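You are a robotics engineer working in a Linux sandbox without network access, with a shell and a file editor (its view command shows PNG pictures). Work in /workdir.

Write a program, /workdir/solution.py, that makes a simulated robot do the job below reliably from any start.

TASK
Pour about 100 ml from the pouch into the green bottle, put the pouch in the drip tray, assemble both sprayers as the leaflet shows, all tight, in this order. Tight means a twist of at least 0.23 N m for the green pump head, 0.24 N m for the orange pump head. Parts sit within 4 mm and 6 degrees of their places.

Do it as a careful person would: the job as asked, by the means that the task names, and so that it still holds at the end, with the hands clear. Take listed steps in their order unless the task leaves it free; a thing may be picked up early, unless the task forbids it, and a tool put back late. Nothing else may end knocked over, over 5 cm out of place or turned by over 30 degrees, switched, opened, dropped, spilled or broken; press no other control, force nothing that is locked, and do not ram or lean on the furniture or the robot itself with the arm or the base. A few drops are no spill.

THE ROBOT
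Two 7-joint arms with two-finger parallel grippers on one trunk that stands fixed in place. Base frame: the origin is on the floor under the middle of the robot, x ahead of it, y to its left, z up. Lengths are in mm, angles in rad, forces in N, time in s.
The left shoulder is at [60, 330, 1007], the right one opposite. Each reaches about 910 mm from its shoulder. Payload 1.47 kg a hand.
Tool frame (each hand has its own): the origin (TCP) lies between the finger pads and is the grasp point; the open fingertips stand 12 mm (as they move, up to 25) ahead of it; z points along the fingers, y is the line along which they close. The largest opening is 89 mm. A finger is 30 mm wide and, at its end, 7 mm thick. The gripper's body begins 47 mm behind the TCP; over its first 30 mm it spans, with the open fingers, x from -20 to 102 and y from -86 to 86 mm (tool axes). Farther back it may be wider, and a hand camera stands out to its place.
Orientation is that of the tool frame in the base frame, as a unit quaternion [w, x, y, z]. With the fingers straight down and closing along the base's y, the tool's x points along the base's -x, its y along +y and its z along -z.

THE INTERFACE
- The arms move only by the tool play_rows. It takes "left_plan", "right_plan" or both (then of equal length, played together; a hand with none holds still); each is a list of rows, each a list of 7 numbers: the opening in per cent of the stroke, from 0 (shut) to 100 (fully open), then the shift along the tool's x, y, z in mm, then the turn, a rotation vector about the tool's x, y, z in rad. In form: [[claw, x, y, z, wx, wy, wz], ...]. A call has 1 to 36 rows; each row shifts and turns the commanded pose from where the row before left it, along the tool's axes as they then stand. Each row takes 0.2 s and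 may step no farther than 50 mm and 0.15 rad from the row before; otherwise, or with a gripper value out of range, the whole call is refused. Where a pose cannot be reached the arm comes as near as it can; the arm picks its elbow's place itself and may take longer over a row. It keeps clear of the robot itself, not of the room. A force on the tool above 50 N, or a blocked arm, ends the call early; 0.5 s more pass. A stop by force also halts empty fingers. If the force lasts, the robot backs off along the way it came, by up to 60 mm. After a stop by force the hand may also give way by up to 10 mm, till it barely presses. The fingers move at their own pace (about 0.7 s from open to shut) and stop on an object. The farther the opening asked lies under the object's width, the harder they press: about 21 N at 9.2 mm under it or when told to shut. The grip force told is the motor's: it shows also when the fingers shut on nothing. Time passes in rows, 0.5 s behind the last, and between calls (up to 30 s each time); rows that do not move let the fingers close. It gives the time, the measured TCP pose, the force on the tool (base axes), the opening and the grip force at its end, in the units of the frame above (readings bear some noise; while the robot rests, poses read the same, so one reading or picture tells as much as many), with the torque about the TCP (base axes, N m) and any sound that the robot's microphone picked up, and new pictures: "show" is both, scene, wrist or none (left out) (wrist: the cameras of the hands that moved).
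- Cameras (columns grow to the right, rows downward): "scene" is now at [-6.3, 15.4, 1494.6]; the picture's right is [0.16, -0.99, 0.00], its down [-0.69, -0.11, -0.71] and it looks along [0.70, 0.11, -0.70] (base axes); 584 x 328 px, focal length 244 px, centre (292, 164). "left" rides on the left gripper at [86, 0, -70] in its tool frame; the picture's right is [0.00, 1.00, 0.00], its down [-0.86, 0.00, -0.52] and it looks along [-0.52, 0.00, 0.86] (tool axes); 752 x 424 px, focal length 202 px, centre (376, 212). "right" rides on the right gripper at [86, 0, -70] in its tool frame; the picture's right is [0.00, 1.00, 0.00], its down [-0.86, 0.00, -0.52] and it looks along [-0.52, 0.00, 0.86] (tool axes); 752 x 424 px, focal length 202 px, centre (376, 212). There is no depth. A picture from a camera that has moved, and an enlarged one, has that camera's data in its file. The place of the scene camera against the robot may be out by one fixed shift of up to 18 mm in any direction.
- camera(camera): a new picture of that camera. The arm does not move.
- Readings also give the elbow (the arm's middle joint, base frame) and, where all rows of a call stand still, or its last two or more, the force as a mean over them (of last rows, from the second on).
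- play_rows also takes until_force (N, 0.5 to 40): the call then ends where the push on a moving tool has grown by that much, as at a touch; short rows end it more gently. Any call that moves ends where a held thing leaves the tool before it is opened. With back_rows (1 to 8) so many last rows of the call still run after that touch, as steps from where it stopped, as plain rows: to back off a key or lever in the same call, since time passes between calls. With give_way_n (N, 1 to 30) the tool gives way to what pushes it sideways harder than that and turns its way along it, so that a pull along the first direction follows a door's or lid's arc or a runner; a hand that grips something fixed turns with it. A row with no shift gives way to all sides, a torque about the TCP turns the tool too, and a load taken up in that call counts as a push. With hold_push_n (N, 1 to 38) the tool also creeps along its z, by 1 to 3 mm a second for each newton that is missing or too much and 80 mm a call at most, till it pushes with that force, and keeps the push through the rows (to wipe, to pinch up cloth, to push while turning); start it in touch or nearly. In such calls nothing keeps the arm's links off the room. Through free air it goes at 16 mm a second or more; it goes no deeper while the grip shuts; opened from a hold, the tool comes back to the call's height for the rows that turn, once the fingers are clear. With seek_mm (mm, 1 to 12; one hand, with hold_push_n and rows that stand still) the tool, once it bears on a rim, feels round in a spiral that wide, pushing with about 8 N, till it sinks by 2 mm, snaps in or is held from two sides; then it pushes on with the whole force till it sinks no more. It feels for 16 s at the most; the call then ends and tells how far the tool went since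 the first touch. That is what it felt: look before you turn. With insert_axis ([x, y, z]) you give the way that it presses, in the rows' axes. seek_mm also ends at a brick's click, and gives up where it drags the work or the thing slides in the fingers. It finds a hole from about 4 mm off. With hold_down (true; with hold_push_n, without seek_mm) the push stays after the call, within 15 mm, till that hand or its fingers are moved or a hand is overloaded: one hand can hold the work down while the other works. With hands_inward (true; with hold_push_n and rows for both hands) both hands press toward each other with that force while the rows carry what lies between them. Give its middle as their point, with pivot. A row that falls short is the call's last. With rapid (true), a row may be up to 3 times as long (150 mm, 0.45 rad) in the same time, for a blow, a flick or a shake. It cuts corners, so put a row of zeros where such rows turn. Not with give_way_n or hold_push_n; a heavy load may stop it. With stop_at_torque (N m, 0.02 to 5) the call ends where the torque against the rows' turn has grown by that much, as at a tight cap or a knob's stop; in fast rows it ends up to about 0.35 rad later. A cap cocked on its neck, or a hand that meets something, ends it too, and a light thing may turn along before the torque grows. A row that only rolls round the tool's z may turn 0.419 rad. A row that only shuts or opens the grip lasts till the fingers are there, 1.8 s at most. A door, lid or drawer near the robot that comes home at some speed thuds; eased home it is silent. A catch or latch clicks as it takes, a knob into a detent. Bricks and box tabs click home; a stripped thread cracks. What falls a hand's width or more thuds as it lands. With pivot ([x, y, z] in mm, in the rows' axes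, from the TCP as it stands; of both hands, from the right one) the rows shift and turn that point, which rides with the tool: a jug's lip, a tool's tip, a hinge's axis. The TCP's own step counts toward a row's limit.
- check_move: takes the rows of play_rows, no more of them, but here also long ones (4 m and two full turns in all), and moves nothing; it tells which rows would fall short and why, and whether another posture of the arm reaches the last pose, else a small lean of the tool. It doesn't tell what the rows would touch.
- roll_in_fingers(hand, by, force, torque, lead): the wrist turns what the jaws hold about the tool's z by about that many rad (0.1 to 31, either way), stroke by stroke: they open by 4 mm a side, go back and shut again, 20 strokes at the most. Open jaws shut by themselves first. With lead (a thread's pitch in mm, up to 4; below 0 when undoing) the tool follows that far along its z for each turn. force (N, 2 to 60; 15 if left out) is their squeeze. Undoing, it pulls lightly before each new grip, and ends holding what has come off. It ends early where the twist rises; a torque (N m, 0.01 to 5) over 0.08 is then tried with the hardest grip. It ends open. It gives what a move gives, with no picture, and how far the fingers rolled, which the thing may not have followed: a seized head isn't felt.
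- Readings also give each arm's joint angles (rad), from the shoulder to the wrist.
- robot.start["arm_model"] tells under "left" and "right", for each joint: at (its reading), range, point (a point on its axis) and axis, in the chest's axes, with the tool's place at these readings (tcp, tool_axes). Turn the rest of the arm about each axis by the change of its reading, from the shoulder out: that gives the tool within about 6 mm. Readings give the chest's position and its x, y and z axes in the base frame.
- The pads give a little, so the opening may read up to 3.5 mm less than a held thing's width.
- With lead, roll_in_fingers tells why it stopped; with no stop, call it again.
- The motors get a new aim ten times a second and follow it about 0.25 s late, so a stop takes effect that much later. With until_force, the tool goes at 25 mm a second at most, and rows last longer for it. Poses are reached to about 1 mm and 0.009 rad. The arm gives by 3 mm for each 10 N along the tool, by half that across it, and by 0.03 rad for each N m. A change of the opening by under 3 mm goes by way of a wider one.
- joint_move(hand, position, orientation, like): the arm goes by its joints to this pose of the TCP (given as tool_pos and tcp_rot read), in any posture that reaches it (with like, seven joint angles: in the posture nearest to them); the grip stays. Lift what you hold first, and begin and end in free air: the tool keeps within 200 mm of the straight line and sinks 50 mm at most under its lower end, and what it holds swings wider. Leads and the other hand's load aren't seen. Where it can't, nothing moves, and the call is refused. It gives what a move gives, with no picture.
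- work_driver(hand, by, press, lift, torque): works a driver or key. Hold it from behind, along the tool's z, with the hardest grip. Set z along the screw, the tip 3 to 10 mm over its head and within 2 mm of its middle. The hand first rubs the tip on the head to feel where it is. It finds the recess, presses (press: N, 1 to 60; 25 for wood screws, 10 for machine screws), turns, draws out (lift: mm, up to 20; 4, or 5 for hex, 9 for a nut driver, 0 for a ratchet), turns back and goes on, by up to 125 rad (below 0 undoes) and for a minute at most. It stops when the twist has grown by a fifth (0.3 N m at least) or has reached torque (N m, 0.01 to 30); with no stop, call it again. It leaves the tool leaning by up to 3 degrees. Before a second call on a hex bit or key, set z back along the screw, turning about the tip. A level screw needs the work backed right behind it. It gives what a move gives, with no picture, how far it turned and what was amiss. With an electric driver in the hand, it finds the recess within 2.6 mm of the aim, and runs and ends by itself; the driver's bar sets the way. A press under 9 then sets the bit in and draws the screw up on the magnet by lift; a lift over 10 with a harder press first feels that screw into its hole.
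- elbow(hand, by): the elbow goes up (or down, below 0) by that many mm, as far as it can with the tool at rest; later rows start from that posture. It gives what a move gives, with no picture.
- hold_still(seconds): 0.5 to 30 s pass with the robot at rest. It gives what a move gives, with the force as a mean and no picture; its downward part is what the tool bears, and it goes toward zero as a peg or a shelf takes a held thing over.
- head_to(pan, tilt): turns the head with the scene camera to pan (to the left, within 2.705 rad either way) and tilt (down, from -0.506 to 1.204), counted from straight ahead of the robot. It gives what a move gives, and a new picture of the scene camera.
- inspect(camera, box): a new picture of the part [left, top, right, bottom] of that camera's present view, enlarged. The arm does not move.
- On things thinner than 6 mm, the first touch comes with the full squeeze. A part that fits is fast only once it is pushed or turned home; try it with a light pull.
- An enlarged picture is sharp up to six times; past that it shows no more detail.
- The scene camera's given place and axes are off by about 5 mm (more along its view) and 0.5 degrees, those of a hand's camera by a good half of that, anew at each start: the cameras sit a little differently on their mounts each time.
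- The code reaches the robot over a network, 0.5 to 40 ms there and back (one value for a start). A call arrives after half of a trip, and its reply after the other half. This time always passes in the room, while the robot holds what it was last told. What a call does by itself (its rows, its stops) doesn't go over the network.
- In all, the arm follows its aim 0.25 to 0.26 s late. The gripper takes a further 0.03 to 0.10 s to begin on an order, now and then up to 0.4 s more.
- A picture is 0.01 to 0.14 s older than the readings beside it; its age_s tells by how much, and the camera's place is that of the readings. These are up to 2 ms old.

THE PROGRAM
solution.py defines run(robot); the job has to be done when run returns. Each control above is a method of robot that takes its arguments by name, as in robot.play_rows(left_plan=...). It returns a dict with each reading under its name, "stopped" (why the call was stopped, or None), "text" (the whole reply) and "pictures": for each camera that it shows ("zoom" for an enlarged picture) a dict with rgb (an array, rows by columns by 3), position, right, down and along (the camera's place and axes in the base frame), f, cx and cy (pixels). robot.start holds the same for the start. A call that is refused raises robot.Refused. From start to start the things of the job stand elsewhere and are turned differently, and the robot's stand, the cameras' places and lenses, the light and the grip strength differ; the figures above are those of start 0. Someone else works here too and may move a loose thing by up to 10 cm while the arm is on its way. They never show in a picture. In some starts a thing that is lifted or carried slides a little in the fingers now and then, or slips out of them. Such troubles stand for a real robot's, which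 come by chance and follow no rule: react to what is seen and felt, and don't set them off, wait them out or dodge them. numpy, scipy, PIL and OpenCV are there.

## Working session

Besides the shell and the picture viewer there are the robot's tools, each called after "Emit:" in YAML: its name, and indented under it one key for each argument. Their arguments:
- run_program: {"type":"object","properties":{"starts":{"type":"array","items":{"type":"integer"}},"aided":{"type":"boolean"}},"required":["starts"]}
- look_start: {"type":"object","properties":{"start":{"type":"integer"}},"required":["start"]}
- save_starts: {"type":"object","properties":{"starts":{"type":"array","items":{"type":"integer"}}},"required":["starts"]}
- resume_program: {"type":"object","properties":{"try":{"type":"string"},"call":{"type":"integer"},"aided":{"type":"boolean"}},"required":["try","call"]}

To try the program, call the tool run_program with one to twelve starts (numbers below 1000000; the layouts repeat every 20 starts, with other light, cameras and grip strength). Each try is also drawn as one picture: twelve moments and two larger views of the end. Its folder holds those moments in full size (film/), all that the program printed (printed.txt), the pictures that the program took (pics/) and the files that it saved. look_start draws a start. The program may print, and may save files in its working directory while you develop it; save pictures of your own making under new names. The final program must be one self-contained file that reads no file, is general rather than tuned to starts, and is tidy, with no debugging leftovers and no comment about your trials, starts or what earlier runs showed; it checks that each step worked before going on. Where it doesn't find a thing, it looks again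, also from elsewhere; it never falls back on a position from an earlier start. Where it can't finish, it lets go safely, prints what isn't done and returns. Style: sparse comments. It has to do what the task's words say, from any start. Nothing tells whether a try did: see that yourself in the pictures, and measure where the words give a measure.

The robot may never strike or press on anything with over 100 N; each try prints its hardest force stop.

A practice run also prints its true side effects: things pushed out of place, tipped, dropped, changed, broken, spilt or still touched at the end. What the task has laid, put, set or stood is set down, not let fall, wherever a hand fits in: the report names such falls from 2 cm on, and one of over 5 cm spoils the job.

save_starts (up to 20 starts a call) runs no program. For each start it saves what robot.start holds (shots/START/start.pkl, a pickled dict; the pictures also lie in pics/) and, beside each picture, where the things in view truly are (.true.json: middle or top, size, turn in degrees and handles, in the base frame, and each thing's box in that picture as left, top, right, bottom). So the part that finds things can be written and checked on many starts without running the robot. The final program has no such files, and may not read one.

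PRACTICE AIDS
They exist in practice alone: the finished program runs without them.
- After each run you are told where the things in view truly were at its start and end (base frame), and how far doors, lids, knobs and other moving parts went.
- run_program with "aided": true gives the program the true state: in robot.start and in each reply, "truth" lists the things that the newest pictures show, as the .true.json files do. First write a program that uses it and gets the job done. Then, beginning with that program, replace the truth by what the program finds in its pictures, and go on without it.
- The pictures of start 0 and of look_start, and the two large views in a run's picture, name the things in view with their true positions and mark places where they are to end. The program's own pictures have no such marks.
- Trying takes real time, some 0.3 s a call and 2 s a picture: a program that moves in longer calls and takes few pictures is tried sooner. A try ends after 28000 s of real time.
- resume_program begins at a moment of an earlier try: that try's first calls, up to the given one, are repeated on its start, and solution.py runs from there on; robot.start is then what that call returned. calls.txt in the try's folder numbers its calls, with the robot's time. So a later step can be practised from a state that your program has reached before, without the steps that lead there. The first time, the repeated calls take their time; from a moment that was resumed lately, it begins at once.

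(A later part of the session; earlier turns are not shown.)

```bash
cd /workdir/dev; cat src/80_job.py | head -420
```

```text
# ---------------------------------------------------------------- the job

LIP = np.array([61, 0, 231.0])
DOSE, ML_PER_MM, ML_PER_NEWTON = 100, 1.95, 102
DRY_TILT = 64  # degrees; nothing runs out of the pouch yet
RUN_DOWN, LEAD, TIGHT = 5.6, 0.58, 0.42  # mm, mm per rad, N m

# A part goes along `way` to `T`, both in its parent's frame. It starts `standoff` mm before,
# meets the `rim` so many mm before if it is off by more than `play`, and `stops` this near if not.
Seat = collections.namedtuple("Seat", "T way standoff rim play stops")
SEATS = {
    "bottle": Seat(pose([75, 0, 8]), -Z, 50, 30, 1.8, 6),
    "tube": Seat(pose([0, 0, 9]), -Z, 162, 147, 7.0, 12),
    "head": Seat(pose([0, 0, 140.3]), -Z, 42, 13, 1.5, 4),
    "trigger": Seat(pose([24, 0, 21.5], axes(X, -Z)), -X, 65, 18, 1.5, 3),
    "nozzle": Seat(pose([34.3, 0, 43.5], axes(X, -Z)), -X, 55, 8, 2.0, 6),
    "hood": Seat(pose([-9, 0, 33]), -Z, 50, 21, 2.0, 5),
}
FEELERS = np.vstack([0 * X, heading(rad([0, 180, 120, 300, 60, 240])), 2 * heading(rad(np.arange(20, 380, 40)))])


def tipping(bottle, way, degrees):
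    """Poses of the pouch as it tips toward a bearing, till its lip is just over the bottle's mouth."""
    tilt = rad(np.array(degrees, float))
    above = np.maximum(10 + 24 / np.tan(np.clip(tilt, 0.25, 1.57)), 230 * np.cos(tilt) - 82)
    before = 38 * np.cos(np.minimum(1.3 * tilt, 1.57)) ** 2
    lip = at(bottle) + np.outer(150 + above, Z) - np.outer(before, heading(way))
    return pose(lip, rot(way * Z) @ rot(np.outer(tilt, Y))) @ pose(-LIP)


def filling(view, bottle):
    """How many ml the bottle holds, from how high its far wall shows blue. The label hides more than 100."""
    ahead = unit((at(bottle.T) - at(view.T)) * (X + Y))
    depths = np.arange(1, 52, 0.5)
    points = (at(bottle.T) + 20 * ahead + np.outer(np.arange(-14, 14, 0.5), np.cross(Z, ahead))
              + np.outer(depths + 2, Z)[:, None])
    wet = ndimage.median_filter((view.sample(view.mask("blue"), points) > 0).mean(1), 7) > 0.55
    return ML_PER_MM * depths[wet].max(initial=0)


def swivels(T, angle):
    return [about(at(T), share * angle * Z) for share in (0.25, 0.5, 0.75, 1)]


class Job(Handler):
    full_weight, tilt = None, DRY_TILT

    def watching(self, hand, T, alone):
        """Ways to bring the camera down to where it sees the level in a bottle at this pose edge on."""
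        eyes = viewpoints(at(T) + 45 * Z, (200, 260, 340, 440), range(-180, 180, 10), (0, 4), np.pi)
        places, bottle = at(eyes @ LENS), self.parts["bottle", "green"]
        screens = self.screens(bottle, self.pouch) if alone else self.screens(bottle) + hand.other.solids()
        hidden = blocked(places[:, None], at(T) + rings((15, 30), (15, 50))[::4], screens).any(1)
        bias = np.where(hidden, np.inf, norm(places - at(T)) / 200 + (places[:, 2] - T[2, 3] - 55) / 10)
        return eyes[:, None], Space(hand, skip=[bottle, self.pouch] * alone, alone=alone), hand_balls(STROKE), bias

    def pouring(self, T):
        ways = rad(np.arange(-180, 180, 15))
        tips = np.array([tipping(T, way, range(0, 100, 16)) for way in ways])
        use = Use(self, self.pouch, tips, self.whim(len(ways)), [self.parts["bottle", "green"]], lets_go=False)
        for hand in self.hands:
            eyes, *rest = self.watching(hand.other, T, True)
            apart = np.abs(wrap(bearing(at(T) - at(eyes @ LENS)) - ways)) > 1.1
            costs = hand.other.rate(eyes, *rest, enough=np.inf, least=12)[0]
            use.bias[hand] += np.where(apart, costs[:, None] / 4, np.inf).min(0)
        return use

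    def can_pour(self, T):
        use = self.pouring(T)
        return any(use.costs(*choice).min() < 7 + self.setbacks for choice in options(self.hands, GRIPS["pouch"][:3]))

    def stowing(self):
        askew = np.tile([0, 10, -10, 20, -20, 28, -28], 2)
        poses = self.tray.T @ upright(4 * Z, rad(askew + np.repeat([0, 180], 7)))
        return Use(self, self.pouch, lowering(poses), np.abs(askew) / 12, [self.tray], any_grip=True)

    def weigh(self, hand, seconds):
        self.wait(seconds)
        return -hand.force[2] * ML_PER_NEWTON

    def level(self, hand, bottle):
        return filling(self.photo(hand, apply(bottle.T, rings((26, 0), (26, 160)))), bottle)

    def trickle(self, hand, bottle, way):
        """Tip the pouch bit by bit until it runs, and back when the bottle has its dose."""
        def tip_to(*degrees):
            hand.go(*tipping(bottle.T, way, degrees) @ inv(hand.hold))

        levels, losses = [self.level(hand.other, bottle)] * 3, []
        try:
            tip_to(*np.arange(DRY_TILT, self.tilt, 1), self.tilt)
            while self.tilt < 98:
                levels.append(self.level(hand.other, bottle))
                losses.append(self.full_weight + hand.force[2] * ML_PER_NEWTON)
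                flow = np.clip((levels[-1] - levels[-3]) / 2, 0, 10)
                if levels[-1] + 0.6 * flow > DOSE - 6 or sum(losses[-8:]) / 8 > DOSE + 10:
                    break
                if flow < 1.5:
                    self.tilt += 0.6
                    tip_to(self.tilt)
        finally:
            tip_to(*np.arange(self.tilt - 3, DRY_TILT, -3), DRY_TILT)
            self.tilt -= 3

    def pour(self):
        bottle = self.parts["bottle", "green"]
        if not self.carrier(self.pouch):
            self.gather([block([-65, -40, 0], [65, 40, 255]).moved(self.tray.T)])
        if lean(bottle.T) > 0.1 or not self.can_pour(bottle.T):
            spots_ = (spot for spot in self.free_spots(bottle, [640, 60]) if self.can_pour(pose(spot)))
            self.bring(bottle, self.standing(bottle, itertools.islice(spots_, 4)))
        use = self.pouring(bottle.T)
        hand = self.take(self.pouch, use, self.stowing())
        way = bearing(self.offer(hand, use, bottle)[0, :3, 0])
        hand.other.park()
        if not bottle.wet:
            self.full_weight = self.weigh(hand, 25)
        hand.go(*tipping(bottle.T, way, range(0, DRY_TILT, 4)) @ inv(hand.hold))
        self.examine(hand)
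        hand.settle(tipping(bottle.T, way, [DRY_TILT])[0] @ inv(hand.hold))
        hand.other.begin(*self.watching(hand.other, bottle.T, False), enough=20, least=10)
        view = self.photo(hand.other, apply(bottle.T, bottle.outline))
        if align(bottle, bottle.T[None], [view], (4, 3), self.screens(bottle), 5 * NUDGE)[1][0] < 0.25:
            raise Trouble(f"the {bottle} is not under the spout")
        bottle.wet = True
        for _ in range(4):
            seen = self.level(hand.other, bottle)
            weighed = self.full_weight - self.weigh(hand, 25) if self.tilt != DRY_TILT else 0
            if seen > DOSE - 12 or weighed > DOSE - 6:
                break
            self.trickle(hand, bottle, way)
            self.wait(2)
        else:
            raise Trouble("too little has run into the bottle")
        print(f"Poured {seen:.0f} ml by the level and {weighed:.0f} ml by the weight.")
        hand.other.park()
        hand.go(*tipping(bottle.T, way, range(DRY_TILT, -1, -4)) @ inv(hand.hold))
        hand.exit = None

    def stow(self):
        self.bring(self.pouch, self.stowing())
        self.study(self.pouch)
        foot = apply(inv(self.tray.T) @ self.pouch.T, self.pouch.outline[self.pouch.outline[:, 2] < 1])
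        if lean(self.pouch.T) > 0.1 or (np.abs(foot[:, :2]) > [92, 50]).any():
            raise Trouble("the pouch does not stand in the tray")
        self.pouch.seat_on(self.tray)

    def crowding(self, poses):
        """The loose things, and for each whether it is in the way of the holder at each pose."""
        things = [thing for thing in self.loose() if thing.kind not in ("holder", "tube")]
        crowds = []
        for thing in things:
            local = np.abs(apply(inv(poses) @ thing.T, thing.shape.balls[:, :3]))[..., :2]
            beside = norm(np.maximum(local - [120, 42], 0)) - thing.shape.balls[:, 3]
            to_axis = norm(np.abs(apply(inv(poses), thing.middle()))[:, :2] - [75, 0])
            crowds.append((beside.min(1) < 22) | (to_axis < 100))
        return things, np.array(crowds)

    def site_holder(self):
        """Have the holder where both hands can work on both bottles, with room round it."""
        holder = self.holder
        sites = np.array([holder.T] + [upright([x, y, MAT], rad(yaw + askew)) for x, y, yaw, askew in
                                       itertools.product(range(575, 650, 15), range(-80, 61, 20), (-90, 90), (-15, 0, 15))])
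        left, right = (norm((apply(sites, [[-75, 0, 0], [75, 0, 0]]) - hand.link.shoulder)[..., :2])
                       for hand in self.hands)
        corners = apply(inv(self.mat.T) @ sites, mirrored((-120, 42, 0), (120, 42, 0)))
        fixed = clearance(apply(sites, holder.shape.balls[:, :3]), 60, solids_of([self.stand, self.tray]))
        workable = ((np.minimum(left, right) < 640) & (np.maximum(left, right) < 730)).all(1)
        workable &= (corners[..., 0].min(1) > -168) & (fixed > 0)
        things, crowds = self.crowding(sites)
        cost = (2 * crowds.sum(0) + np.maximum(left, right).max(1) / 30 + norm(twist(holder.T, sites))
                + 2 * (np.arange(len(sites)) > 0) + self.whim(len(sites)) + np.where(workable, 0, np.inf))
        best = cost.argmin()
        reserved = [solid.moved(sites[best]) for solid in (
            block([-135, -55, 0], [135, 55, 72]), block([-110, -35, 0], [110, 35, 205]))]
        for thing in sorted(itertools.compress(things, crowds[:, best]), key=lambda thing: -thing.middle()[2]):
            self.put_aside(thing, reserved)
        if best > 0:
            self.bring(holder, Use(self, holder, lowering(sites[[best]])))
        self.study(holder)
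        if norm(at(holder.T) - at(sites[best])) > 20 or lean(holder.T) > 0.05:
            raise Trouble("the holder does not stand where it should")
        self.gather(reserved)

    def seat(self, part, parent):
        seat = SEATS[part.kind]
        if part.kind == "bottle" and part.colour == "green":
            return seat._replace(T=shifted(seat.T, -150 * X))
        return seat

    def ways_in(self, part, parent, poses):
        seat = self.seat(part, parent)
        ways = legs(shifted(seat.T, -seat.standoff * seat.way), seat.T)
        return (poses[:, None, None] @ ways @ part.shape.spins[:, None]).reshape(-1, 2, 4, 4)

    def insert(self, hand, parent, planned):
        """Push the load to its seat. Where it bears on the rim, feel for the opening close by."""
        part, seat = hand.load, self.seat(hand.load, parent)
        goal = parent.T @ seat.T
        if part.shape.is_round or parent.shape.is_round:
            goal = pose(at(goal), axes(goal[:3, 2], planned[:3, 0]))
        way = parent.T[:3, :3] @ seat.way
        target, self.sounds = goal @ inv(hand.hold), ""
        for offset in seat.play * FEELERS @ goal[:3, :3].T:
            aim = shifted(target, offset)
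            if part.kind == "tube":  # it can only hang askew
                aim = about(at(target), np.cross(way, offset) / 150) @ target
            try:
                hand.settle(shifted(aim, -(seat.rim + 6) * way), 0.5)
                hand.exit = shifted(hand.aim, (seat.rim + 6 - seat.standoff) * way)
                if not hand.feel((seat.rim + 12) * way, 3, step=2 + seat.rim / 50) and way[2] < -0.5:
                    raise Trouble(f"the {part} meets nothing at its seat")
            except Slipped:  # it may have fallen into its seat
                hand.jaws(hand.grip.opening)
                part.T = goal
                hand.clasp(part, hand.grip)
                hand.load = part
                return goal, way
            if "snap" in self.sounds or (at(target) - at(hand.T)) @ way < seat.stops:
                return goal, way
            hand.go(shifted(hand.aim, -4 * way))
        raise Trouble(f"the {part} does not go in")

    def drop_in(self, part, parent):
        use = Use(self, part, self.ways_in(part, parent, parent.T[None]), near=[parent, self.holder])
        hand = self.take(part, use)
        goal, _ = self.insert(hand, parent, self.offer(hand, use, parent)[-1])
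        hand.load, part.T = None, goal
        part.seat_on(parent)
        if part.kind == "bottle":
            part.widen(rings((35, 30.3)))
        hand.let_go()

    def fit_bottle(self, colour):
        if self.setbacks and not self.holder.riders and not any(hand.load for hand in self.hands):
            self.site_holder()
        if not self.parts["bottle", colour].parent:
            self.drop_in(self.parts["bottle", colour], self.holder)

    def fit_tube(self, colour):
        if not self.parts["tube", colour].parent:
            self.drop_in(self.parts["tube", colour], self.parts["bottle", colour])

    def twist_felt(self, hand):
        readings = []
        for _ in range(4):
            self.wait()
            readings.append((hand.torque[2] - hand.other.torque[2]) / 2)
        return np.mean(readings)

    def screw(self, hand, head, bottle):
        """Run the head down in half turns while the bottle can still slip, then tighten it by feel."""
        start, depth = hand.T, bottle.T[2, 3] + SEATS["head"].T[2, 3] - head.T[2, 3]

        def wound(stroke, angle, push):
            sunk = min(LEAD * (stroke * np.pi + angle), RUN_DOWN - np.clip(depth, 0, RUN_DOWN))
            return about(at(head.T), -angle * Z) @ shifted(start, -(sunk + push) * Z)

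        hand.other.jaws(49)
        felt = [0] * 6
        for stroke in range(6):
            if stroke == 3:
                hand.other.jaws(0)
            for angle in np.linspace(0, np.pi, 40)[1:] if stroke >= 3 else ():
                hand.go(wound(stroke, angle, 4), angle=0.03)
                felt.append(self.twist_felt(hand))
                if np.mean(felt[-3:]) > TIGHT or np.mean(felt[-2:]) > TIGHT + 0.1 or np.mean(felt[-6:]) > TIGHT - 0.07:
                    hand.go(wound(stroke, angle - 0.03, 0))
                    return
            if stroke < 3:
                hand.go(*(wound(stroke, angle, 5) for angle in np.linspace(0, np.pi, 5)), angle=0.14)
            hand.go(wound(stroke, np.pi, 0))
            hand.jaws(hand.grip.opening)
            hand.go(*(wound(stroke, angle, -28) for angle in np.linspace(np.pi, 0, 3)), wound(stroke + 1, 0, 0),
                    step=15, angle=0.145)
            hand.jaws(0)
            hand.hold = hand.hold @ turn(np.pi * Z)
        raise Trouble(f"the {head} does not get tight")

    def fit_head(self, colour):
        head, bottle, tube = (self.parts[kind, colour] for kind in ("head", "bottle", "tube"))
        near = [bottle, tube, self.holder]
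        if head.parent:
            self.restudy(self.hands[int(head.T[1, 3] < 0)], head)
            hand = self.hold_on(options(self.hands, GRIPS["head"][:2]), head, swivels(head.T, -3.2), near, True)
            self.hold_on(options([hand.other], BODY_GRIPS), bottle, near=near)
        else:
            ways = self.ways_in(head, bottle, bottle.T @ attitudes((0 * X, 24)))
            ways = np.concatenate([ways] + [move @ ways[:, 1:] for move in swivels(bottle.T, -3.2)], 1)
            use = Use(self, head, ways, self.whim(len(ways)), near)
            for hand in self.hands:
                use.bias[hand] += min(self.reach(hand.other, grip, bottle, bottle.T[None], (), near)[0]
                                      for grip in BODY_GRIPS)
            hand = self.take(head, use)
            planned = self.offer(hand, use, bottle)[0]
            self.hold_on(options([hand.other], BODY_GRIPS), bottle, near=near)
            self.insert(hand, bottle, planned)
            hand.load = None
            head.seat_on(bottle)
        self.screw(hand, head, bottle)
        yaw = bearing((hand.T @ hand.hold)[:3, 0])
        head.T = upright([*at(hand.T @ hand.hold)[:2], MAT + 8 + SEATS["head"].T[2, 3] - RUN_DOWN], yaw)
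        hand.let_go()
        hand.other.let_go()
        hand.other.park()

    def swivel(self, head, yaw):
        """Turn a sprayer in the holder so that it points this way."""
        for _ in range(5):
            hand = self.hands[int(head.T[1, 3] < 0)]
            hand.other.park()
            self.restudy(hand, head)
            angle = wrap(yaw - bearing(head.T[:3, 0]))
            if abs(angle) < 0.05:
                return
            grips = HOODED_GRIPS if self.parts["hood", head.colour].parent else GRIPS["head"][:2]
            moves = swivels(head.T, angle if abs(angle) < 2.2 else angle / 2)
            hand = self.hold_on(options(self.hands, grips), head, moves, head.parent.family(), True)
            hand.go(*(move @ hand.aim for move in moves), angle=0.1)
            head.parent.move(moves[-1] @ head.parent.T)
            hand.let_go()
        raise Trouble(f"the {head} does not turn")

    def press_home(self, hand, goal, way):
        """Push till the part snaps in. If that isn't heard, try it with a light pull."""
        for _ in range(7):
            if "snap" in self.sounds or -hand.force @ way > 14:
                break
            hand.play(shifted(hand.aim, 2 * way))
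        if "snap" not in self.sounds:
            hand.play(shifted(goal, -5 * way) @ inv(hand.hold))
            self.wait(6)
            if hand.force @ way < (2.5 if hand.other.grip else 0.4):
                raise Trouble(f"the {hand.load} has not snapped in")
        hand.play(shifted(hand.aim, way * ((at(goal @ inv(hand.hold)) - at(hand.aim)) @ way)))

    def snapping(self, part, head, poses):
        """The use of fitting a part to the head at any of its poses."""
        use = Use(self, part, self.ways_in(part, head, poses), near=head.parent.family(), skip=head.family())
        for hand in self.hands if part.kind != "hood" else ():
            use.helper = np.repeat(poses, len(part.shape.spins), 0) @ HEAD_GRIPS[0].T
            steadying = [self.reach(hand.other, grip, head, poses, (), head.parent.family()) for grip in HEAD_GRIPS]
            bias = np.min(steadying, 0) + 2 * (np.arange(len(poses)) > 0) + self.whim(len(poses))
            use.bias[hand] += np.repeat(bias, len(part.shape.spins))
        return use

    def present(self, head, part):
        """Turn the head toward the hand that will bring the part."""
        yaws = bearing(head.T[:3, 0]) + rad(np.arange(0, 360, 15))
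        use = self.snapping(part, head, upright(at(head.T), yaws))
        costs = [use.costs(*choice) + min(self.reach(*choice, part, part.T[None], lifting(part))[0], 10)
                 for choice in options(self.hands, GRIPS[part.kind])]
        self.swivel(head, yaws[np.min(costs, 0).argmin() // len(part.shape.spins)])

    def snap_on(self, kind, colour):
        part, head = self.parts[kind, colour], self.parts["head", colour]
        if part.parent:
            return
        if not self.carrier(part):
            self.present(head, part)
        use = self.snapping(part, head, head.T[None])
        hand = self.take(part, use)
        planned = self.offer(hand, use, head)[-1]
        if kind != "hood":
            self.hold_on(options([hand.other], HEAD_GRIPS), head, near=head.parent.family())
        goal, way = self.insert(hand, head, planned)
        self.press_home(hand, goal, way)
        hand.load, part.T = None, goal
        head.merge(part)
        hand.let_go()
        hand.other.withdraw()

    def line_up(self):
        for colour in COLOURS:
            self.swivel(self.parts["head", colour], bearing(self.holder.T[:3, 0]))
        self.park()

    def free_hands(self, keep):
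        """Back out of close quarters, and set down what is held unless it is of a kind to keep."""
        for hand in sorted(self.hands, key=lambda hand: not hand.load):
            with contextlib.suppress(Trouble):
                hand.withdraw()
        for hand in self.hands:
            thing = hand.load
            if thing and thing.kind not in keep:
                with contextlib.suppress(Trouble):
                    hand.other.park()
                    if thing.kind == "tube":
                        self.set_down(hand, Use(self, thing, lowering(hand.origin[None], 156), near=[self.stand]))
                    else:
                        self.set_down(hand, self.standing(thing, self.free_spots(thing, at(hand.origin)[:2])))

    def attempt(self, step, *arguments):
        """Do a step. After a setback, clear the hands, look round again and start the step over."""
        for self.setbacks in range(6):
            try:
                if self.setbacks:
                    self.free_hands(keep=SHAPES if self.setbacks % 2 else ["tube"])
                if (self.setbacks or self.unseen) and not any(hand.load for hand in self.hands):
                    self.survey()
                step(*arguments)
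                return True
            except (Trouble, self.robot.Refused) as trouble:
                print(f"Setback: {trouble}.")
        return False

    def steps(self):
        yield "pour into the green bottle", self.pour
        yield "put the pouch in the drip tray", self.stow
        yield "set out the holder", self.site_holder
        for kind, step in (("bottle", self.fit_bottle), ("tube", self.fit_tube), ("head", self.fit_head)):
            for colour in COLOURS:
                yield f"fit the {colour} sprayer's {kind}", step, colour
        for colour in COLOURS:
            for kind in ("trigger", "nozzle", "hood"):
                yield f"fit the {colour} {kind}", self.snap_on, kind, colour
        yield "line up the sprayers", self.line_up
```

```bash
cd /workdir/dev; sed -n 420,440p src/80_job.py; cat src/60_cell.py
```

```text
def run(robot):
    job = Job(robot)
    steps = list(job.steps())
    while steps and job.attempt(*steps[0][1:]):
        print(f"Done: {steps.pop(0)[0]}.")
    if steps:
        with contextlib.suppress(Trouble, robot.Refused):
            job.free_hands(keep=())
            job.park()
        print(f"Not done: {', '.join(name for name, *_ in steps)}.")


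# ---------------------------------------------------------------- looking

COLOURS = ("green", "orange")
STATIONS = np.array([  # x, y, bearing and dip of the left camera's looks; the right one mirrors them
    (680, 520, 45, 55), (680, 500, 0, 85), (620, 500, -40, 45), (680, 400, -60, 55), (680, 380, -20, 85),
    (680, 240, 0, 85), (680, 200, 0, 55), (680, 100, 0, 85), (680, -60, -80, 60), (620, -200, -20, 55)])
FOUND = 0.4
NUDGE = np.diag([1, 1, 1, 6000, 6000, 6000])


def viewpoints(point, distances, bearings, dips, roll=0.0):
    """Tool poses from which the hand's camera sees the point clear of the fingers."""
    distance, way, dip = np.array(list(itertools.product(distances, rad(bearings), rad(dips)))).T
    sight = heading(way) * np.cos(dip)[:, None] - np.outer(np.sin(dip), Z)
    eye = pose(point - distance[:, None] * sight, axes(sight, heading(way - np.pi / 2)))
    return eye @ turn(roll * Z) @ turn(-0.38 * X) @ inv(LENS)


def layer(top):
    return block([460, -900, TABLE], [1000, 900, top])


class Cell:
    """The robot, and what it knows of the things on the table."""

    def __init__(self, robot):
        self.robot = robot
        self.hands = left, right = [Hand(self, name, robot.start) for name in ("left", "right")]
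        left.other, right.other = right, left
        self.things = [Thing(kind) for kind in ("mat", "stand", "tray", "pouch", "holder")]
        self.mat, self.stand, self.tray, self.pouch, self.holder = self.things
        self.parts = {(kind, colour): Thing(kind, colour) for kind in (
            "tube", "bottle", "head", "hood", "trigger", "nozzle") for colour in COLOURS}
        self.things += self.parts.values()
        self.unseen, self.sounds, self.missed = [layer(1010)], "", []

    def call(self, control, **arguments):
        reply = getattr(self.robot, control)(**arguments)
        self.sounds += " ".join(line for line in reply["text"].splitlines() if "heard" in line)
        for hand in self.hands:
            hand.read(reply)
        for hand in self.hands:
            if hand.load and hand.width < hand.grip.width / 3:
                lost, hand.load = hand.load, None
                raise Slipped(f"the {lost} slipped out of the fingers")
        return reply

    def wait(self, seconds=0.5):
        self.call("hold_still", seconds=seconds)

    def park(self):
        for hand in sorted(self.hands, key=lambda hand: -hand.T[2, 3]):
            hand.park()

    def carrier(self, thing):
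        return next((hand for hand in self.hands if hand.load is thing), None)

    def loose(self):
        return [t for t in self.things if t.patches and not (t.parent or t.riders or self.carrier(t))]

    def screens(self, *but):
        but = [self.mat, self.tray, *(piece for thing in but for piece in thing.pieces)]
        return solids_of(thing for thing in self.things if thing not in but)

    def ground(self, point):
        if self.holder.riders and (np.abs(apply(inv(self.holder.T), point) - 100 * Z) < [120, 42, 62]).all():
            return MAT + 38
        return MAT if (np.abs(apply(inv(self.mat.T), point)[:2]) < [170, 440]).all() else TABLE

    def photo(self, hand, points=None, box=(0, 0, 1, 1)):
        """A picture zoomed in on the points, or else on a box given in shares of the whole view."""
        self.wait()
        if not hand.grip and norm(hand.force) > 6:
            raise Trouble(f"the {hand.name} hand touches something")
        if points is not None:
            shares = hand.frame(hand.T, np.vstack([points + 25 * v for v in (X, Y, Z, -X, -Y, -Z)]))
            half = np.clip(np.ptp(shares, axis=0).max(), 1 / 6, 1) / 2
            middle = np.clip((shares.min(0) + shares.max(0)) / 2, half, 1 - half)
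            box = np.append(middle - half, middle + half)
        box = (box * np.tile(hand.pixels, 2)).tolist()
        picture = self.robot.inspect(camera=hand.name, box=box)["pictures"]["zoom"]
        fingers = [solid.moved(hand.T) for solid in hand_solids(hand.width)[:4]]
        return View(picture, hand, fingers + hand.other.solids())

    def tour(self, scatter):
        views = []
        for hand in self.hands:
            if hand.load:
                continue
            for x, y, way, dip in STATIONS + scatter * CHANCE.normal(size=STATIONS.shape) * [50, 70, 20, 8]:
                eyes = viewpoints(np.array([x, y * hand.side, MAT]), (520, 480, 570),
                                  [way * hand.side], (dip, dip - 10, dip + 10))
                with contextlib.suppress(NoWay):
                    hand.begin(eyes[:, None], Space(hand), hand.balls(), 2.0 * np.arange(len(eyes)))
                    views.append(self.photo(hand, box=(0.222, 0, 0.778, 0.556)))
            hand.park()
        return views

    def first_sight(self, views):
        calibrate(views, self.hands)
        bare = FLOOR_PLAN[28:115:5, 150:350:5].reshape(-1, 3) + MAT * Z
        for hand in self.hands:
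            hand.grey = np.nanmedian(np.vstack([v.sample(v.rgb, bare) for v in views if v.hand is hand]), 0)
        T, quality = find_mat(views)
        if quality < 0.5:
            raise Trouble("the mat is not to be seen")
        self.mat.T = T

    def locate(self, thing, views, lost, least):
        screens = self.screens(*lost)
        places = [spot for spot in spots(thing, views, 38) if self.ground(spot) > MAT][:3] + [*spots(thing, views)]
        free = (spot for spot in places if all(s.distance(spot) > 6 for s in screens))
        best = least
        for count, spot in enumerate(itertools.islice(free, 20)):
            T, quality, _ = recognise(thing, spot, views, screens, self.ground(spot))
            if quality > best:
                thing.T, best = T, quality
            if count >= 3 and best > 0.52:
                break
        if best > least:
            lost.remove(thing)

    def survey(self):
        """Look over the whole table, from ever new places, until all loose things are found."""
        self.park()
        self.unseen, views = [layer(1010)], []
        tubes = [self.parts["tube", colour] for colour in COLOURS]
        for attempt in range(4):
            views += self.tour(scatter=attempt > 0 or self.mat.T is not None)
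            if self.mat.T is None:
                self.first_sight(views)
            lost = self.loose()
            for thing in self.loose():
                for shape in [thing.kind] + ["fallen tube"] * (thing in tubes and self.stand.T is not None):
                    if thing in lost:
                        thing.look_like(SHAPES[shape])
                        self.locate(thing, views, lost, FOUND + 0.04 - 0.05 * attempt)
                if thing in tubes and all(tube.shape.perch and tube not in lost and not tube.parent for tube in tubes):
                    a, b = (at(tube.T) * (X + Y) for tube in tubes)
                    self.stand.T = upright((a + b) / 2 + MAT * Z, bearing(b - a))
            if not self.tray.riders:
                self.tray.T, quality = find_tray(views, self.screens(*lost))
                lost += [self.tray] * (quality < 0.3)
            if not lost:
                self.unseen = []
                return
        raise Trouble("could not find the " + ", the ".join(map(str, lost)))

    def clutter(self, eyes, thing, arm):
        """How badly, from each eye, the thing is hidden or runs together with others of its colour."""
        points = CHANCE.choice(apply(thing.T, thing.outline), 24)
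        alike = solids_of(other for other in self.things if other not in (*thing.pieces, thing.parent, self.holder)
                          and thing.patches[0][0] in [hue for hue, _ in other.patches])
        merged = blocked(eyes, 3 * points - 2 * eyes, alike).any(1)
        hue, pale = thing.patches[-1]
        if hue == "white" and not self.carrier(thing):
            sight = apply(thing.T, pale[::3]) - eyes
            behind = eyes + sight * (TABLE - eyes[..., 2:]) / np.minimum(sight[..., 2:], -1)
            bright = solids_of(other for other in self.things if other.kind in ("tray", "pouch", "bottle", "head")
                               and other not in (thing, thing.parent))
            merged |= ((np.abs(behind[..., 0] - 710) > 235) | blocked(eyes, behind, bright)).any(1)
        return 12 * blocked(eyes, points, self.screens(thing) + arm).mean(1) + 5 * merged

    def closeups(self, hand, *things):
        """Pictures of the things, each from a side that hasn't been seen yet."""
        points = np.vstack([apply(thing.T, thing.outline) for thing in things])
        centre = (points.min(0) + points.max(0)) / 2
        eyes = viewpoints(centre + np.ptp(points[:, 2]) / 6 * Z, (230, 310, 420, 560),
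                          np.arange(-150, 151, 25), (12, 25, 38, 52, 70))
        places = at(eyes @ LENS)
        sides = unit(places - centre)
        bias = norm(places - centre) / 60 + 4 * np.abs(sides[:, 2] - 0.55)
        bias += 10 * (np.abs(hand.frame(eyes, points) - 0.5).max((1, 2)) > 0.47)
        bias += sum(self.clutter(places[:, None], thing, hand.other.solids()) for thing in things)
        for _ in range(6):
            space = Space(hand)
            space.wide.append(layer(MAT + 45))
            best = hand.begin(eyes[:, None], space, hand.balls(), bias, enough=12, least=15)
            bias = bias + 16 * np.maximum(np.abs(sides @ sides[best] + 0.1) - 0.6, 0)
            yield self.photo(hand, points)

    def study(self, thing):
        """Find out exactly how a loose thing stands or lies."""
        spot = apply(thing.T, thing.patches[0][1].mean(0))
        hand = self.hands[int(spot[1] < 0)]
        hand.other.park()
        thing.views = []
        for view in self.closeups(hand, thing):
            thing.views.append(view)
            if len(thing.views) >= 3:
                T, quality, lead = recognise(thing, spot, thing.views, self.screens(thing), self.ground(spot))
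                if quality < 0.15 or quality > FOUND and lead > 0.04:
                    break
        if quality < 0.3:
            raise Trouble(f"the {thing} is not where it was")
        thing.T = T

    def refine(self, thing, views, stiffness, slack=8, moves=np.eye(4)[None], least=0.25):
        """Correct the thing's pose if the views show it about there, and tell whether they do.

        It may also have made one of the moves, of which the first is the likeliest.
        """
        poses, quality = align(thing, moves @ thing.T, views, np.geomspace(slack, 3, 8), self.screens(thing), stiffness)
        quality[1:] -= 0.12
        if quality.max() > least:
            thing.move(poses[quality.argmax()])
        return quality.max() > least

    def restudy(self, hand, thing):
        """Measure again where a seated thing is."""
        thing.views, turns = [], about(at(thing.T), np.outer(rad(np.arange(0, 360, 20)), Z))
        for least, view in zip(np.linspace(0.6, 0.3, 6), self.closeups(hand, thing)):
            thing.views.append(view)
            if len(thing.views) >= 2 and self.refine(thing, thing.views, RESTING, 12, turns, least):
                return
        raise Trouble(f"the {thing} is not where it was")

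    def confirm(self, hand, thing):
        """Have a last look, just before a grasp, whether things are still in their places."""
        view = self.photo(hand)
        for other in self.loose():
            if other.kind != "tube" and self.missed.count(other) < 2 and is_gone(other, view, self.screens(other)):
                self.missed.append(other)
                raise Trouble(f"the {other} has been moved")
        if thing.kind == "tube":  # white doesn't show in the hand's shadow
            return
        closer = self.photo(hand, apply(thing.T, thing.outline))
        for view in itertools.islice(itertools.chain([closer], self.closeups(hand.other, thing)), 3):
            if align(thing, thing.T[None], [view], (4, 3), self.screens(thing), 5 * NUDGE)[1][0] > 0.3:
                self.refine(thing, thing.views + [view], RESTING if lean(thing.T) < 0.02 else NUDGE, 4)
                return
        raise Trouble(f"the {thing} has been moved")

    def examine(self, hand, *others):
        """See with both cameras how the load sits in the fingers. Gives views that also show the others."""
        thing, pinch, R = hand.load, apply(hand.T, 15 * Z), np.kron(np.eye(2), hand.T[:3, :3])
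        R[3:, :3] = np.cross(pinch - thing.middle(), R[:3, :3].T).T
        pinched = R @ (NUDGE * [1.5, 30, 1.5, 100, 1.5, 100]) @ R.T
        stiffness, least = (NUDGE / 20, 0.55) if thing is self.pouch else (pinched, 0.2)
        swings = about(pinch, np.outer(rad([0, 15, -15, 30, -30, 45, -45]), hand.T[:3, 1]))
        views = [self.photo(hand, apply(thing.T, thing.outline))]
        for view in self.closeups(hand.other, thing, *others):
            views.append(view)
            if len(views) >= 3 and self.refine(thing, views, stiffness, 24, swings, least):
                hand.hold = inv(hand.T) @ thing.T
                return views[1:]
        raise Trouble(f"the {thing} is not to be seen in the fingers")
```

```bash
cd /workdir/dev; cat src/70_grips.py
```

```text
# ---------------------------------------------------------------- handling

DOWN = np.diag([1.0, -1.0, -1.0])


class Grip:
    """The tool's pose in a thing's frame. Only a grip that `fits` leaves the thing free to be used."""

    def __init__(self, T, width, bias=0.0, fits=False, spare=16, leeway=4, entry=None):
        self.T, self.width, self.bias, self.fits, self.leeway = T, width, bias, fits, leeway
        self.opening = min(width + spare, STROKE)
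        self.entry = backed(T, 45) if entry is None else entry

    def strokes(self, poses, moves):
        """Key poses to go in on a thing at each of the poses and then to move it."""
        return legs(poses @ self.entry, *(move @ poses @ self.T for move in (np.eye(4), *moves)))


def pinch(point, width, yaw, tilt, bite, floor=-np.inf, fallen=0):
    """The tool pose whose fingertips, or their lower corners, reach just past a point."""
    R = rot(rad(yaw) * Z) @ rot(-rad(fallen + tilt) * Y) @ DOWN
    aside = np.clip(np.sin(rad(2 * tilt)) / 0.7, -1, 1) * max(15 - bite, 0)
    T = pose(point + aside * R[:, 0] - (tip(width) - bite) * R[:, 2], R)
    lowest = apply(T, [[-15, 0, tip(width)], [15, 0, tip(width)]])[:, 2].min()
    return shifted(T, max(floor - lowest, 0) * Z)


def pinches(point, width, yaws, tilts, bite, floor=-np.inf, **options):
    return [Grip(pinch(point, width, yaw, tilt, bite, floor), width, abs(tilt) / 60 + width / 30, **options)
            for yaw in yaws for tilt in sorted({*tilts, *np.negative(tilts)})]


def rescues(point, width, yaws, falls, bite):
    return [Grip(pinch(point, width, yaw, tilt, bite, fallen=fallen), width, abs(tilt) / 25 + width / 30)
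            for yaw in yaws for fallen in falls for tilt in (0, 25, -25)]


def pouch_grip(x, z, tilt, roll, width, bias, fits):
    T = pose([x, 0, z], rot(-rad(tilt) * Y) @ DOWN @ rot(rad(roll) * Z))
    return Grip(T, width, bias, fits, spare=50, leeway=9, entry=backed(T, 75))


def holder_grip(x, yaw, tilt):
    T = pinch([x, 0, 20], 22, yaw, tilt, 10)
    return Grip(T, 18, abs(tilt - 30) / 30, True, spare=22, entry=shifted(T, 50 * Z))


ACROSS, ALONG = (0, 180), (90, 270)
GRIPS = {
    "pouch": [pouch_grip(-30, 91, 85, 0, 43, 0, True), pouch_grip(-30, 110, 70, 180, 40, 0.3, True),
              pouch_grip(-38, 105, 55, 180, 36, 1, True), pouch_grip(-52, 110, 38, 180, 32, 4, True)]
    + [pouch_grip(x, z, tilt, roll, width, 2, False) for roll in (0, 180)
       for x, z, tilt, width in ((-10, 212, 0, 18), (-45, 205, 20, 15), (22, 200, -25, 18))],
    "holder": [holder_grip(x, yaw, tilt) for x in (-109, 109) for yaw in ALONG for tilt in (25, 35, 45)],
    "bottle": pinches([0, 0, 140], 33.6, [0], (0, 20, 40, 55), 8, 132, fits=True, spare=20),
    "tube": pinches([0, 0, 150], 13, [0], (0, 20, 35), 5, 145.5, fits=True),
    "head": pinches([0, 0, 44], 16, ACROSS, [0], 9, fits=True) + pinches([0, 0, 44], 16, ACROSS, (25, 50), 9, 26)
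    + pinches([10, 0, 43], 64, ALONG, (0, 30, 55), 5),
    "trigger": pinches([-30, 0, 6], 19, [180], [0], 3, fits=True) + pinches([-21, 0, 6], 19, ACROSS, (20, 40), 3)
    + pinches([-11, 0, 6], 19, ACROSS, [0], 3) + pinches([0, 0, 6], 63, ALONG, (0, 25, 45), 3),
    "nozzle": pinches([0, 0, 10], 18, [0], [0], 4, fits=True) + pinches([0, 0, 18], 18, [0], [90], 5, fits=True)
    + pinches([0, 0, 8], 18, [0], (20, 40), 4)
    + [Grip(pinch([x * side, 0, z], 18, 0, tilt * side, 15), 18, 2)
       for x, z, tilt in ((-9, -6, 135), (-14, 18, 45)) for side in (-1, 1)],
    "hood": pinches([0, 0, 14], 23, ACROSS, (0, 20), 4, fits=True)
    + pinches([0, 0, 13], 23, ACROSS, [40], 5) + pinches([0, 0, 9], 60, ALONG, (0, 25, 45), 4),
}
RESCUES = {  # grips for a thing that has fallen over, from which the other hand can take it
    "bottle": rescues([0, 0, 60], 52, [0], (90, -90), 8),
    "tube": rescues([0, 0, 95], 6, [0], (85, -85), 5),
    "head": rescues([0, 0, 11], 42, ALONG, (111, -111), 8) + rescues([0, 0, 11], 42, ACROSS, (90, -90), 8),
    "trigger": rescues([8, 0, 3], 13, ACROSS, [180], 4) + rescues([0, 0, 6], 63, ALONG, (90, -90), 4),
    "hood": rescues([0, 0, 3], 23, ACROSS, [180], 3) + rescues([0, 0, 9], 60, ALONG, (90, -90, 180), 5),
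}
BODY_GRIPS = [Grip(pinch([0, 0, 86], 52, 0, tilt, 12), 52, spare=28) for tilt in (84, -57)]
HOODED_GRIPS = pinches([-2, 0, 47], 23, ACROSS, [0], 6)
HEAD_GRIPS = [Grip(pinch([-6, 0, 44], 16, 180, tilt, 9, 26), 16, abs(tilt) / 40) for tilt in (0, -20, -40)]
NIPS = {  # a part's width, and points at which it can be pinched when it lies in an awkward place
    "head": (16, [(-16, 0, 44), (0, 0, 44), (18, 0, 44)]),
    "hood": (23, [(-22, 0, 12), (-15, 0, 17), (0, 0, 18), (15, 0, 18), (24, 0, 17)]),
    "trigger": (16, [(-26, 0, 6), (-17, 0, 6), (22, 0, 6)]),
    "nozzle": (18, [(0, 0, 9)]),
}
ROLLING_NIPS = {"bottle": (52, np.outer([25, 60, 95], Z)), "tube": (6, np.outer([20, 50, 80, 105], Z)),
                "head": (42, [11 * Z]), "nozzle": (18, [8 * Z])}


def options(hands, grips):
    return list(itertools.product(hands, grips))


def grips_for(thing):
    return GRIPS[thing.kind] + RESCUES.get(thing.kind, []) * bool(lean(thing.T) > 0.7)


def lifting(thing):
    return [pose(Z * (152 if thing.shape.perch else 45))]


class Use:
    """Ways (rows of a thing's key poses) that would do a job, with a bias for each hand and way.

    `helper` may give the pose that the other hand has to take with each way.
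    """

    def __init__(self, cell, thing, ways, bias=0.0, near=(), skip=(), any_grip=False, lets_go=True):
        self.ways, self.near, self.skip = ways, near, [thing, *skip]
        self.any_grip, self.lets_go, self.helper = any_grip, lets_go, None
        balls = thing.shape.balls
        room = clearance(apply(between(ways, 20, 0.3), balls[:, :3]), balls[:, 3],
                         FURNITURE + cell.screens(*near, *self.skip)).min(1)
        self.bias = {hand: bias + np.where(room > 3, 1 - room / ROOMY, np.inf) for hand in cell.hands}

    def task(self, hand, grip, held, alone):
        strokes, balls, bias = self.ways @ held, hand_balls(grip.opening), self.bias[hand]
        if self.helper is not None:
            room = clearance(apply(inv(self.helper) @ strokes[:, -1], balls[:, :3]), balls[:, 3], hand_solids(30))
            bias = np.where((room > 3) & (strokes[:, -1, 2, 2] > -0.3), bias, np.inf)
        if self.lets_go:
            strokes = np.concatenate([strokes, strokes[:, -1:] @ inv(grip.T) @ grip.entry], 1)
        return strokes, Space(hand, self.near, self.skip, alone), balls, bias

    def costs(self, hand, grip):
        if not (grip.fits or self.any_grip):
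            return np.full(len(self.ways), np.inf)
        return hand.rate(*self.task(hand, grip, grip.T, True), enough=3, least=4)[0]

    def begin(self, hand):
        """Carry the load to the start of the best way, and give that way."""
        hand.other.park()
        best = hand.begin(*self.task(hand, hand.grip, inv(hand.hold), False), least=0)
        hand.exit = hand.aim
        return self.ways[best]


def lowering(poses, height=45):
    return legs(shifted(poses, height * Z), shifted(poses, 6 * Z))


class Handler(Cell):
    """Picks things up and sets them down."""

    setbacks = 0

    def whim(self, count):
        """Some chance in the choices after a setback, so as not to try the same again."""
        return CHANCE.uniform(0, 2, count) * self.setbacks

    def reach(self, hand, grip, thing, poses, moves, near=(), alone=True):
        """Cost of gripping the thing at each of the poses and moving it."""
        strokes = grip.strokes((poses[:, None] @ thing.shape.spins).reshape(-1, 4, 4), moves)
        bias = np.where(strokes[:, 1, 2, 2] < 0, grip.bias, np.inf)
        space = Space(hand, near, thing.family(), alone)
        costs = hand.rate(strokes, space, hand_balls(grip.opening), bias, enough=np.inf)[0]
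        return costs.reshape(len(poses), -1).min(1)

    def holds(self, thing):
        """The cost of each hand and grip that can pick the thing up."""
        costs = {choice: self.reach(*choice, thing, thing.T[None], lifting(thing))[0]
                 for choice in options(self.hands, grips_for(thing))}
        return {choice: cost for choice, cost in costs.items() if np.isfinite(cost)}

    def nips(self, thing):
        """Likewise for the best grips that are off centre or askew."""
        rolls = thing.kind in ROLLING_NIPS and abs(thing.T[2, 2]) < 0.7
        if not rolls and thing.kind not in NIPS:
            return {}
        width, points = (ROLLING_NIPS if rolls else NIPS)[thing.kind]
        up = thing.T[2, :3] if lean(thing.T) > 0.7 else Z
        point, edge, yaw, roll, tilt = map(np.array, zip(*itertools.product(
            points, (-9, 0, 9), rad(range(0, 360, 15)), rad([-10, 0, 10]), rad(range(-70, 71, 10)))))
        T = (pose(point, axes(up, Z if rolls else X)) @ upright(0 * Z, yaw) @ turn(np.outer(roll, X))
             @ turn(np.outer(tilt, Y)) @ pose(np.outer(edge, X) + (tip(width) - 4) * Z, DOWN))
        askew = np.abs(np.sin(yaw)) * (rolls or not thing.shape.is_round)
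        bias = np.where(askew < 0.55, 4 * askew, np.inf) + 9 * np.abs(roll)
        bias += (np.abs(edge) + np.abs(point[:, 0])) / 25 + self.whim(len(T))
        strokes, found = Grip(T, width).strokes(thing.T, lifting(thing)), {}
        for hand in self.hands:
            costs = hand.rate(strokes, Space(hand, alone=True), hand_balls(width + 32), bias, 20, 2.5)[0]
            if np.isfinite(costs.min()):
                found[hand, Grip(T[costs.argmin()], width + 6, spare=26, leeway=13)] = costs.min()
        return found

    def seize(self, hand, grip, thing, moves=(), near=()):
        hand.jaws(grip.opening)
        poses = thing.T @ thing.shape.spins
        thing.T = poses[hand.begin(grip.strokes(poses, moves), Space(hand, near, thing.family()),
                                   hand.balls(), enough=np.inf, least=1)]
        if not thing.parent and not self.carrier(thing):
            self.confirm(hand, thing)
            hand.other.park()
        hand.clasp(thing, grip)

    def hold_on(self, choices, thing, moves=(), near=(), alone=False):
        """Grip a seated thing with the best of these hands and grips."""
        costs = [self.reach(*choice, thing, thing.T[None], moves, near, alone)[0] for choice in choices]
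        hand, grip = choices[np.argmin(costs)]
        if alone:
            hand.other.park()
        self.seize(hand, grip, thing, moves, near)
        return hand

    def pick(self, hand, grip, thing):
        if hand.load is not thing:
            hand.other.park()
            self.seize(hand, grip, thing, lifting(thing))
            hand.load, hand.origin, hand.exit = thing, thing.T, lifting(thing)[0] @ hand.aim
            hand.withdraw()

    def offer(self, hand, use, *others):
        """Carry the load to the start of a way and examine it. Choose anew if it has swung in the fingers."""
        for _ in range(3):
            way, before = use.begin(hand), hand.hold
            views = [] if hand.load.kind == "tube" else self.examine(hand, *others)  # a tube is as white as the walls
            if norm(twist(before, hand.hold)) < 0.12:
                break
        for other in others:
            if not (views and self.refine(other, views, RESTING + NUDGE, least=0.35)):
                self.restudy(hand.other, other)
        return way

    def set_down(self, hand, use):
        thing = hand.load
        above, goal = self.offer(hand, use) if thing.kind in ("pouch", "bottle") else use.begin(hand)
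        goal = shifted(goal, -6 * Z)
        hand.other.park()
        hand.settle(above @ inv(hand.hold))
        if not hand.feel(at(goal) - at(above) - 12 * Z, 2.5, step=2.5) or thing.T[2, 3] > goal[2, 3] + 12:
            raise Trouble(f"the {thing} does not come to rest where it should")
        hand.load, thing.T = None, goal
        hand.let_go()

    def free_spots(self, thing, home, avoid=()):
        """Roomy places on the mat, those near home first."""
        grid = apply(self.mat.T, np.mgrid[-130:131:15, -400:401:20, 14:15].reshape(3, -1).T)
        grid = grid[grid[:, 0] > grid[:, 0].min() + (25 if thing is self.pouch else -1)]
        room = np.min([solid.distance(grid) - (35 if solid.extent()[2] > 35 else 0)
                       for solid in [*self.screens(thing), *self.tray.solids(), *avoid]], 0)
        far = np.min([norm((grid - hand.link.shoulder)[:, :2]) for hand in self.hands], 0)
        score = np.minimum(room, 70) - norm(grid[:, :2] - home) / 5 - np.maximum(far - 660, 0)
        score[room < 25] = -np.inf
        while np.isfinite(score.max()):
            spot = grid[score.argmax()]
            score[norm(grid - spot) < 45] = -np.inf
            yield spot

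    def standing(self, thing, places):
        """The use of standing the thing upright in one of the first of these places."""
        poses = [thing.resting(attitudes((0 * X, 12)), spot, MAT) for spot in itertools.islice(places, 8)]
        if not poses:
            raise Trouble(f"there is no room for the {thing}")
        return Use(self, thing, lowering(np.vstack(poses)), np.repeat(np.arange(len(poses)), 12), any_grip=True)

    def stepping_stone(self, thing, holds, worth):
        """With which of the holds the thing should be set down, and how, to get a better one."""
        choices = list(dict.fromkeys([*holds, *options(self.hands, grips_for(thing))]))
        now, later = np.array([(holds.get(choice, np.inf), worth(choice)) for choice in choices]).T
        orientations = thing.shape.stances
        if thing.wet or lean(thing.T) < 0.7 and thing.kind != "nozzle":
            orientations = orientations[orientations[:, 2, 2] > 0.9]
        plans = []
        for spot in itertools.islice(self.free_spots(thing, [590, 0]), 10):
            poses = thing.resting(orientations, spot, MAT)
            get, put = (np.array([self.reach(*choice, thing, shifted(poses, z * Z), lifting(thing))
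                                  for choice in choices]) for z in (0, 6))
            get += 8 * (poses[:, 2, 2] < 0.9) + Use(self, thing, lowering(poses)).bias[self.hands[0]]
            onward = (get + later[:, None]).min(0)
            onward = np.minimum(onward, 15 + (get + (put + onward).min(1)[:, None]).min(0))
            total = now[:, None] + put + onward
            i, j = np.unravel_index(total.argmin(), total.shape)
            plans.append((total[i, j], i, poses[j]))
            if total[i, j] < 12 + 6 * len(plans):
                break
        cost, i, T = min(plans, key=lambda plan: plan[0], default=(np.inf, 0, None))
        if np.isinf(cost):
            raise Trouble(f"no hand can get hold of the {thing}")
        return choices[i], Use(self, thing, lowering(T @ thing.shape.spins), any_grip=True)

    def handing(self, thing, hand, grip, worth):
        """The cost of passing the thing on from this grip, the other hand's grip, and where they meet."""
        side = hand.side
        y, z, way, dip, roll = np.array(list(itertools.product(
            (-200, 0, 200), (930, 1070), rad([60, 90, 120]) * side, rad([0, 25, 50]), rad(range(0, 360, 30))))).T
        tools = (upright(np.c_[0 * y + 570, y, z], way) @ turn(np.outer(np.pi / 2 + dip, Y)) @ upright(0 * Z, roll))
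        takers = sorted((g for g in GRIPS[thing.kind] if g.T[2, 2] < -0.9),
                        key=lambda g: min(worth((hand.other, g)), 12) + 9 * g.bias)
        for taker, spun in itertools.product(takers, thing.shape.spins[::3]):
            balls, poses = hand_balls(taker.opening), tools @ inv(spun @ taker.T)
            room = min(clearance(apply(inv(grip.T) @ spun @ taker.T, balls[:, :3]), balls[:, 3], hand_solids(width))
                       for width in (grip.width, grip.opening))
            if room < 2.5:
                continue
            facing = -side * (poses @ grip.T)[:, 1, 2]
            bias = np.where(facing > 0.45, z / 100 + np.abs(y) / 200 - 9 + self.whim(len(y)), np.inf)
            for arm, held, T in ((hand, grip, poses), (hand.other, taker, poses @ spun)):
                bias = arm.rate(held.strokes(T, ()), Space(arm, skip=[thing], alone=True), hand_balls(held.opening),
                                bias, 60, 15)[0]
            if np.isfinite(bias.min()):
                return bias.min(), taker, Use(self, thing, poses[[bias.argmin()], None], any_grip=True)
        return np.inf, None, None

    def pass_on(self, hand, grip, meeting):
        thing, taker = hand.load, hand.other
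        self.offer(hand, meeting)
        self.seize(taker, grip, thing)
        taker.load, taker.origin, taker.exit, hand.load = thing, hand.origin, None, None
        hand.let_go()

    def take(self, thing, use, then=None):
        """Get the thing into a hand with a grip that suits the use, and if possible the next one."""
        @functools.cache
        def worth(choice):
            if choice[1] in RESCUES.get(thing.kind, ()):
                return 5 + self.handing(thing, *choice, worth)[0]
            return use.costs(*choice).min() + (min(then.costs(*choice).min(), 7) if then else 0)

        for _ in range(5):
            hand = self.carrier(thing)
            if not hand:
                self.study(thing)
            holds = {(hand, hand.grip): 0} if hand else self.holds(thing) or self.nips(thing)
            costs = [cost + worth(choice) for choice, cost in holds.items()] + self.whim(len(holds))
            if np.isfinite(costs).any():
                hand, grip = list(holds)[costs.argmin()]
                self.pick(hand, grip, thing)
                if grip not in RESCUES.get(thing.kind, ()):
                    return hand
                self.pass_on(hand, *self.handing(thing, hand, grip, worth)[1:])
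                continue
            best = min(map(worth, options(self.hands, GRIPS[thing.kind])))
            if thing.shape.perch or not holds or np.isinf(best):
                break
            (hand, grip), stone = self.stepping_stone(thing, holds, worth)
            self.pick(hand, grip, thing)
            self.set_down(hand, stone)
        raise Trouble(f"no hand can bring the {thing} to its place")

    def bring(self, thing, use):
        self.set_down(self.take(thing, use), use)

    def put_aside(self, thing, reserved):
        home = [600, np.copysign(270, thing.T[1, 3])]
        self.bring(thing, self.standing(thing, self.free_spots(thing, home, reserved)))

    def gather(self, reserved):
        """Fetch the parts that would be hard to get at once this space is filled."""
        for thing in self.loose():
            if thing.kind in NIPS:
                self.unseen = reserved
                stranded = not self.holds(thing)
                self.unseen = []
                if stranded and (self.holds(thing) or self.nips(thing)):
                    self.put_aside(thing, reserved)
```

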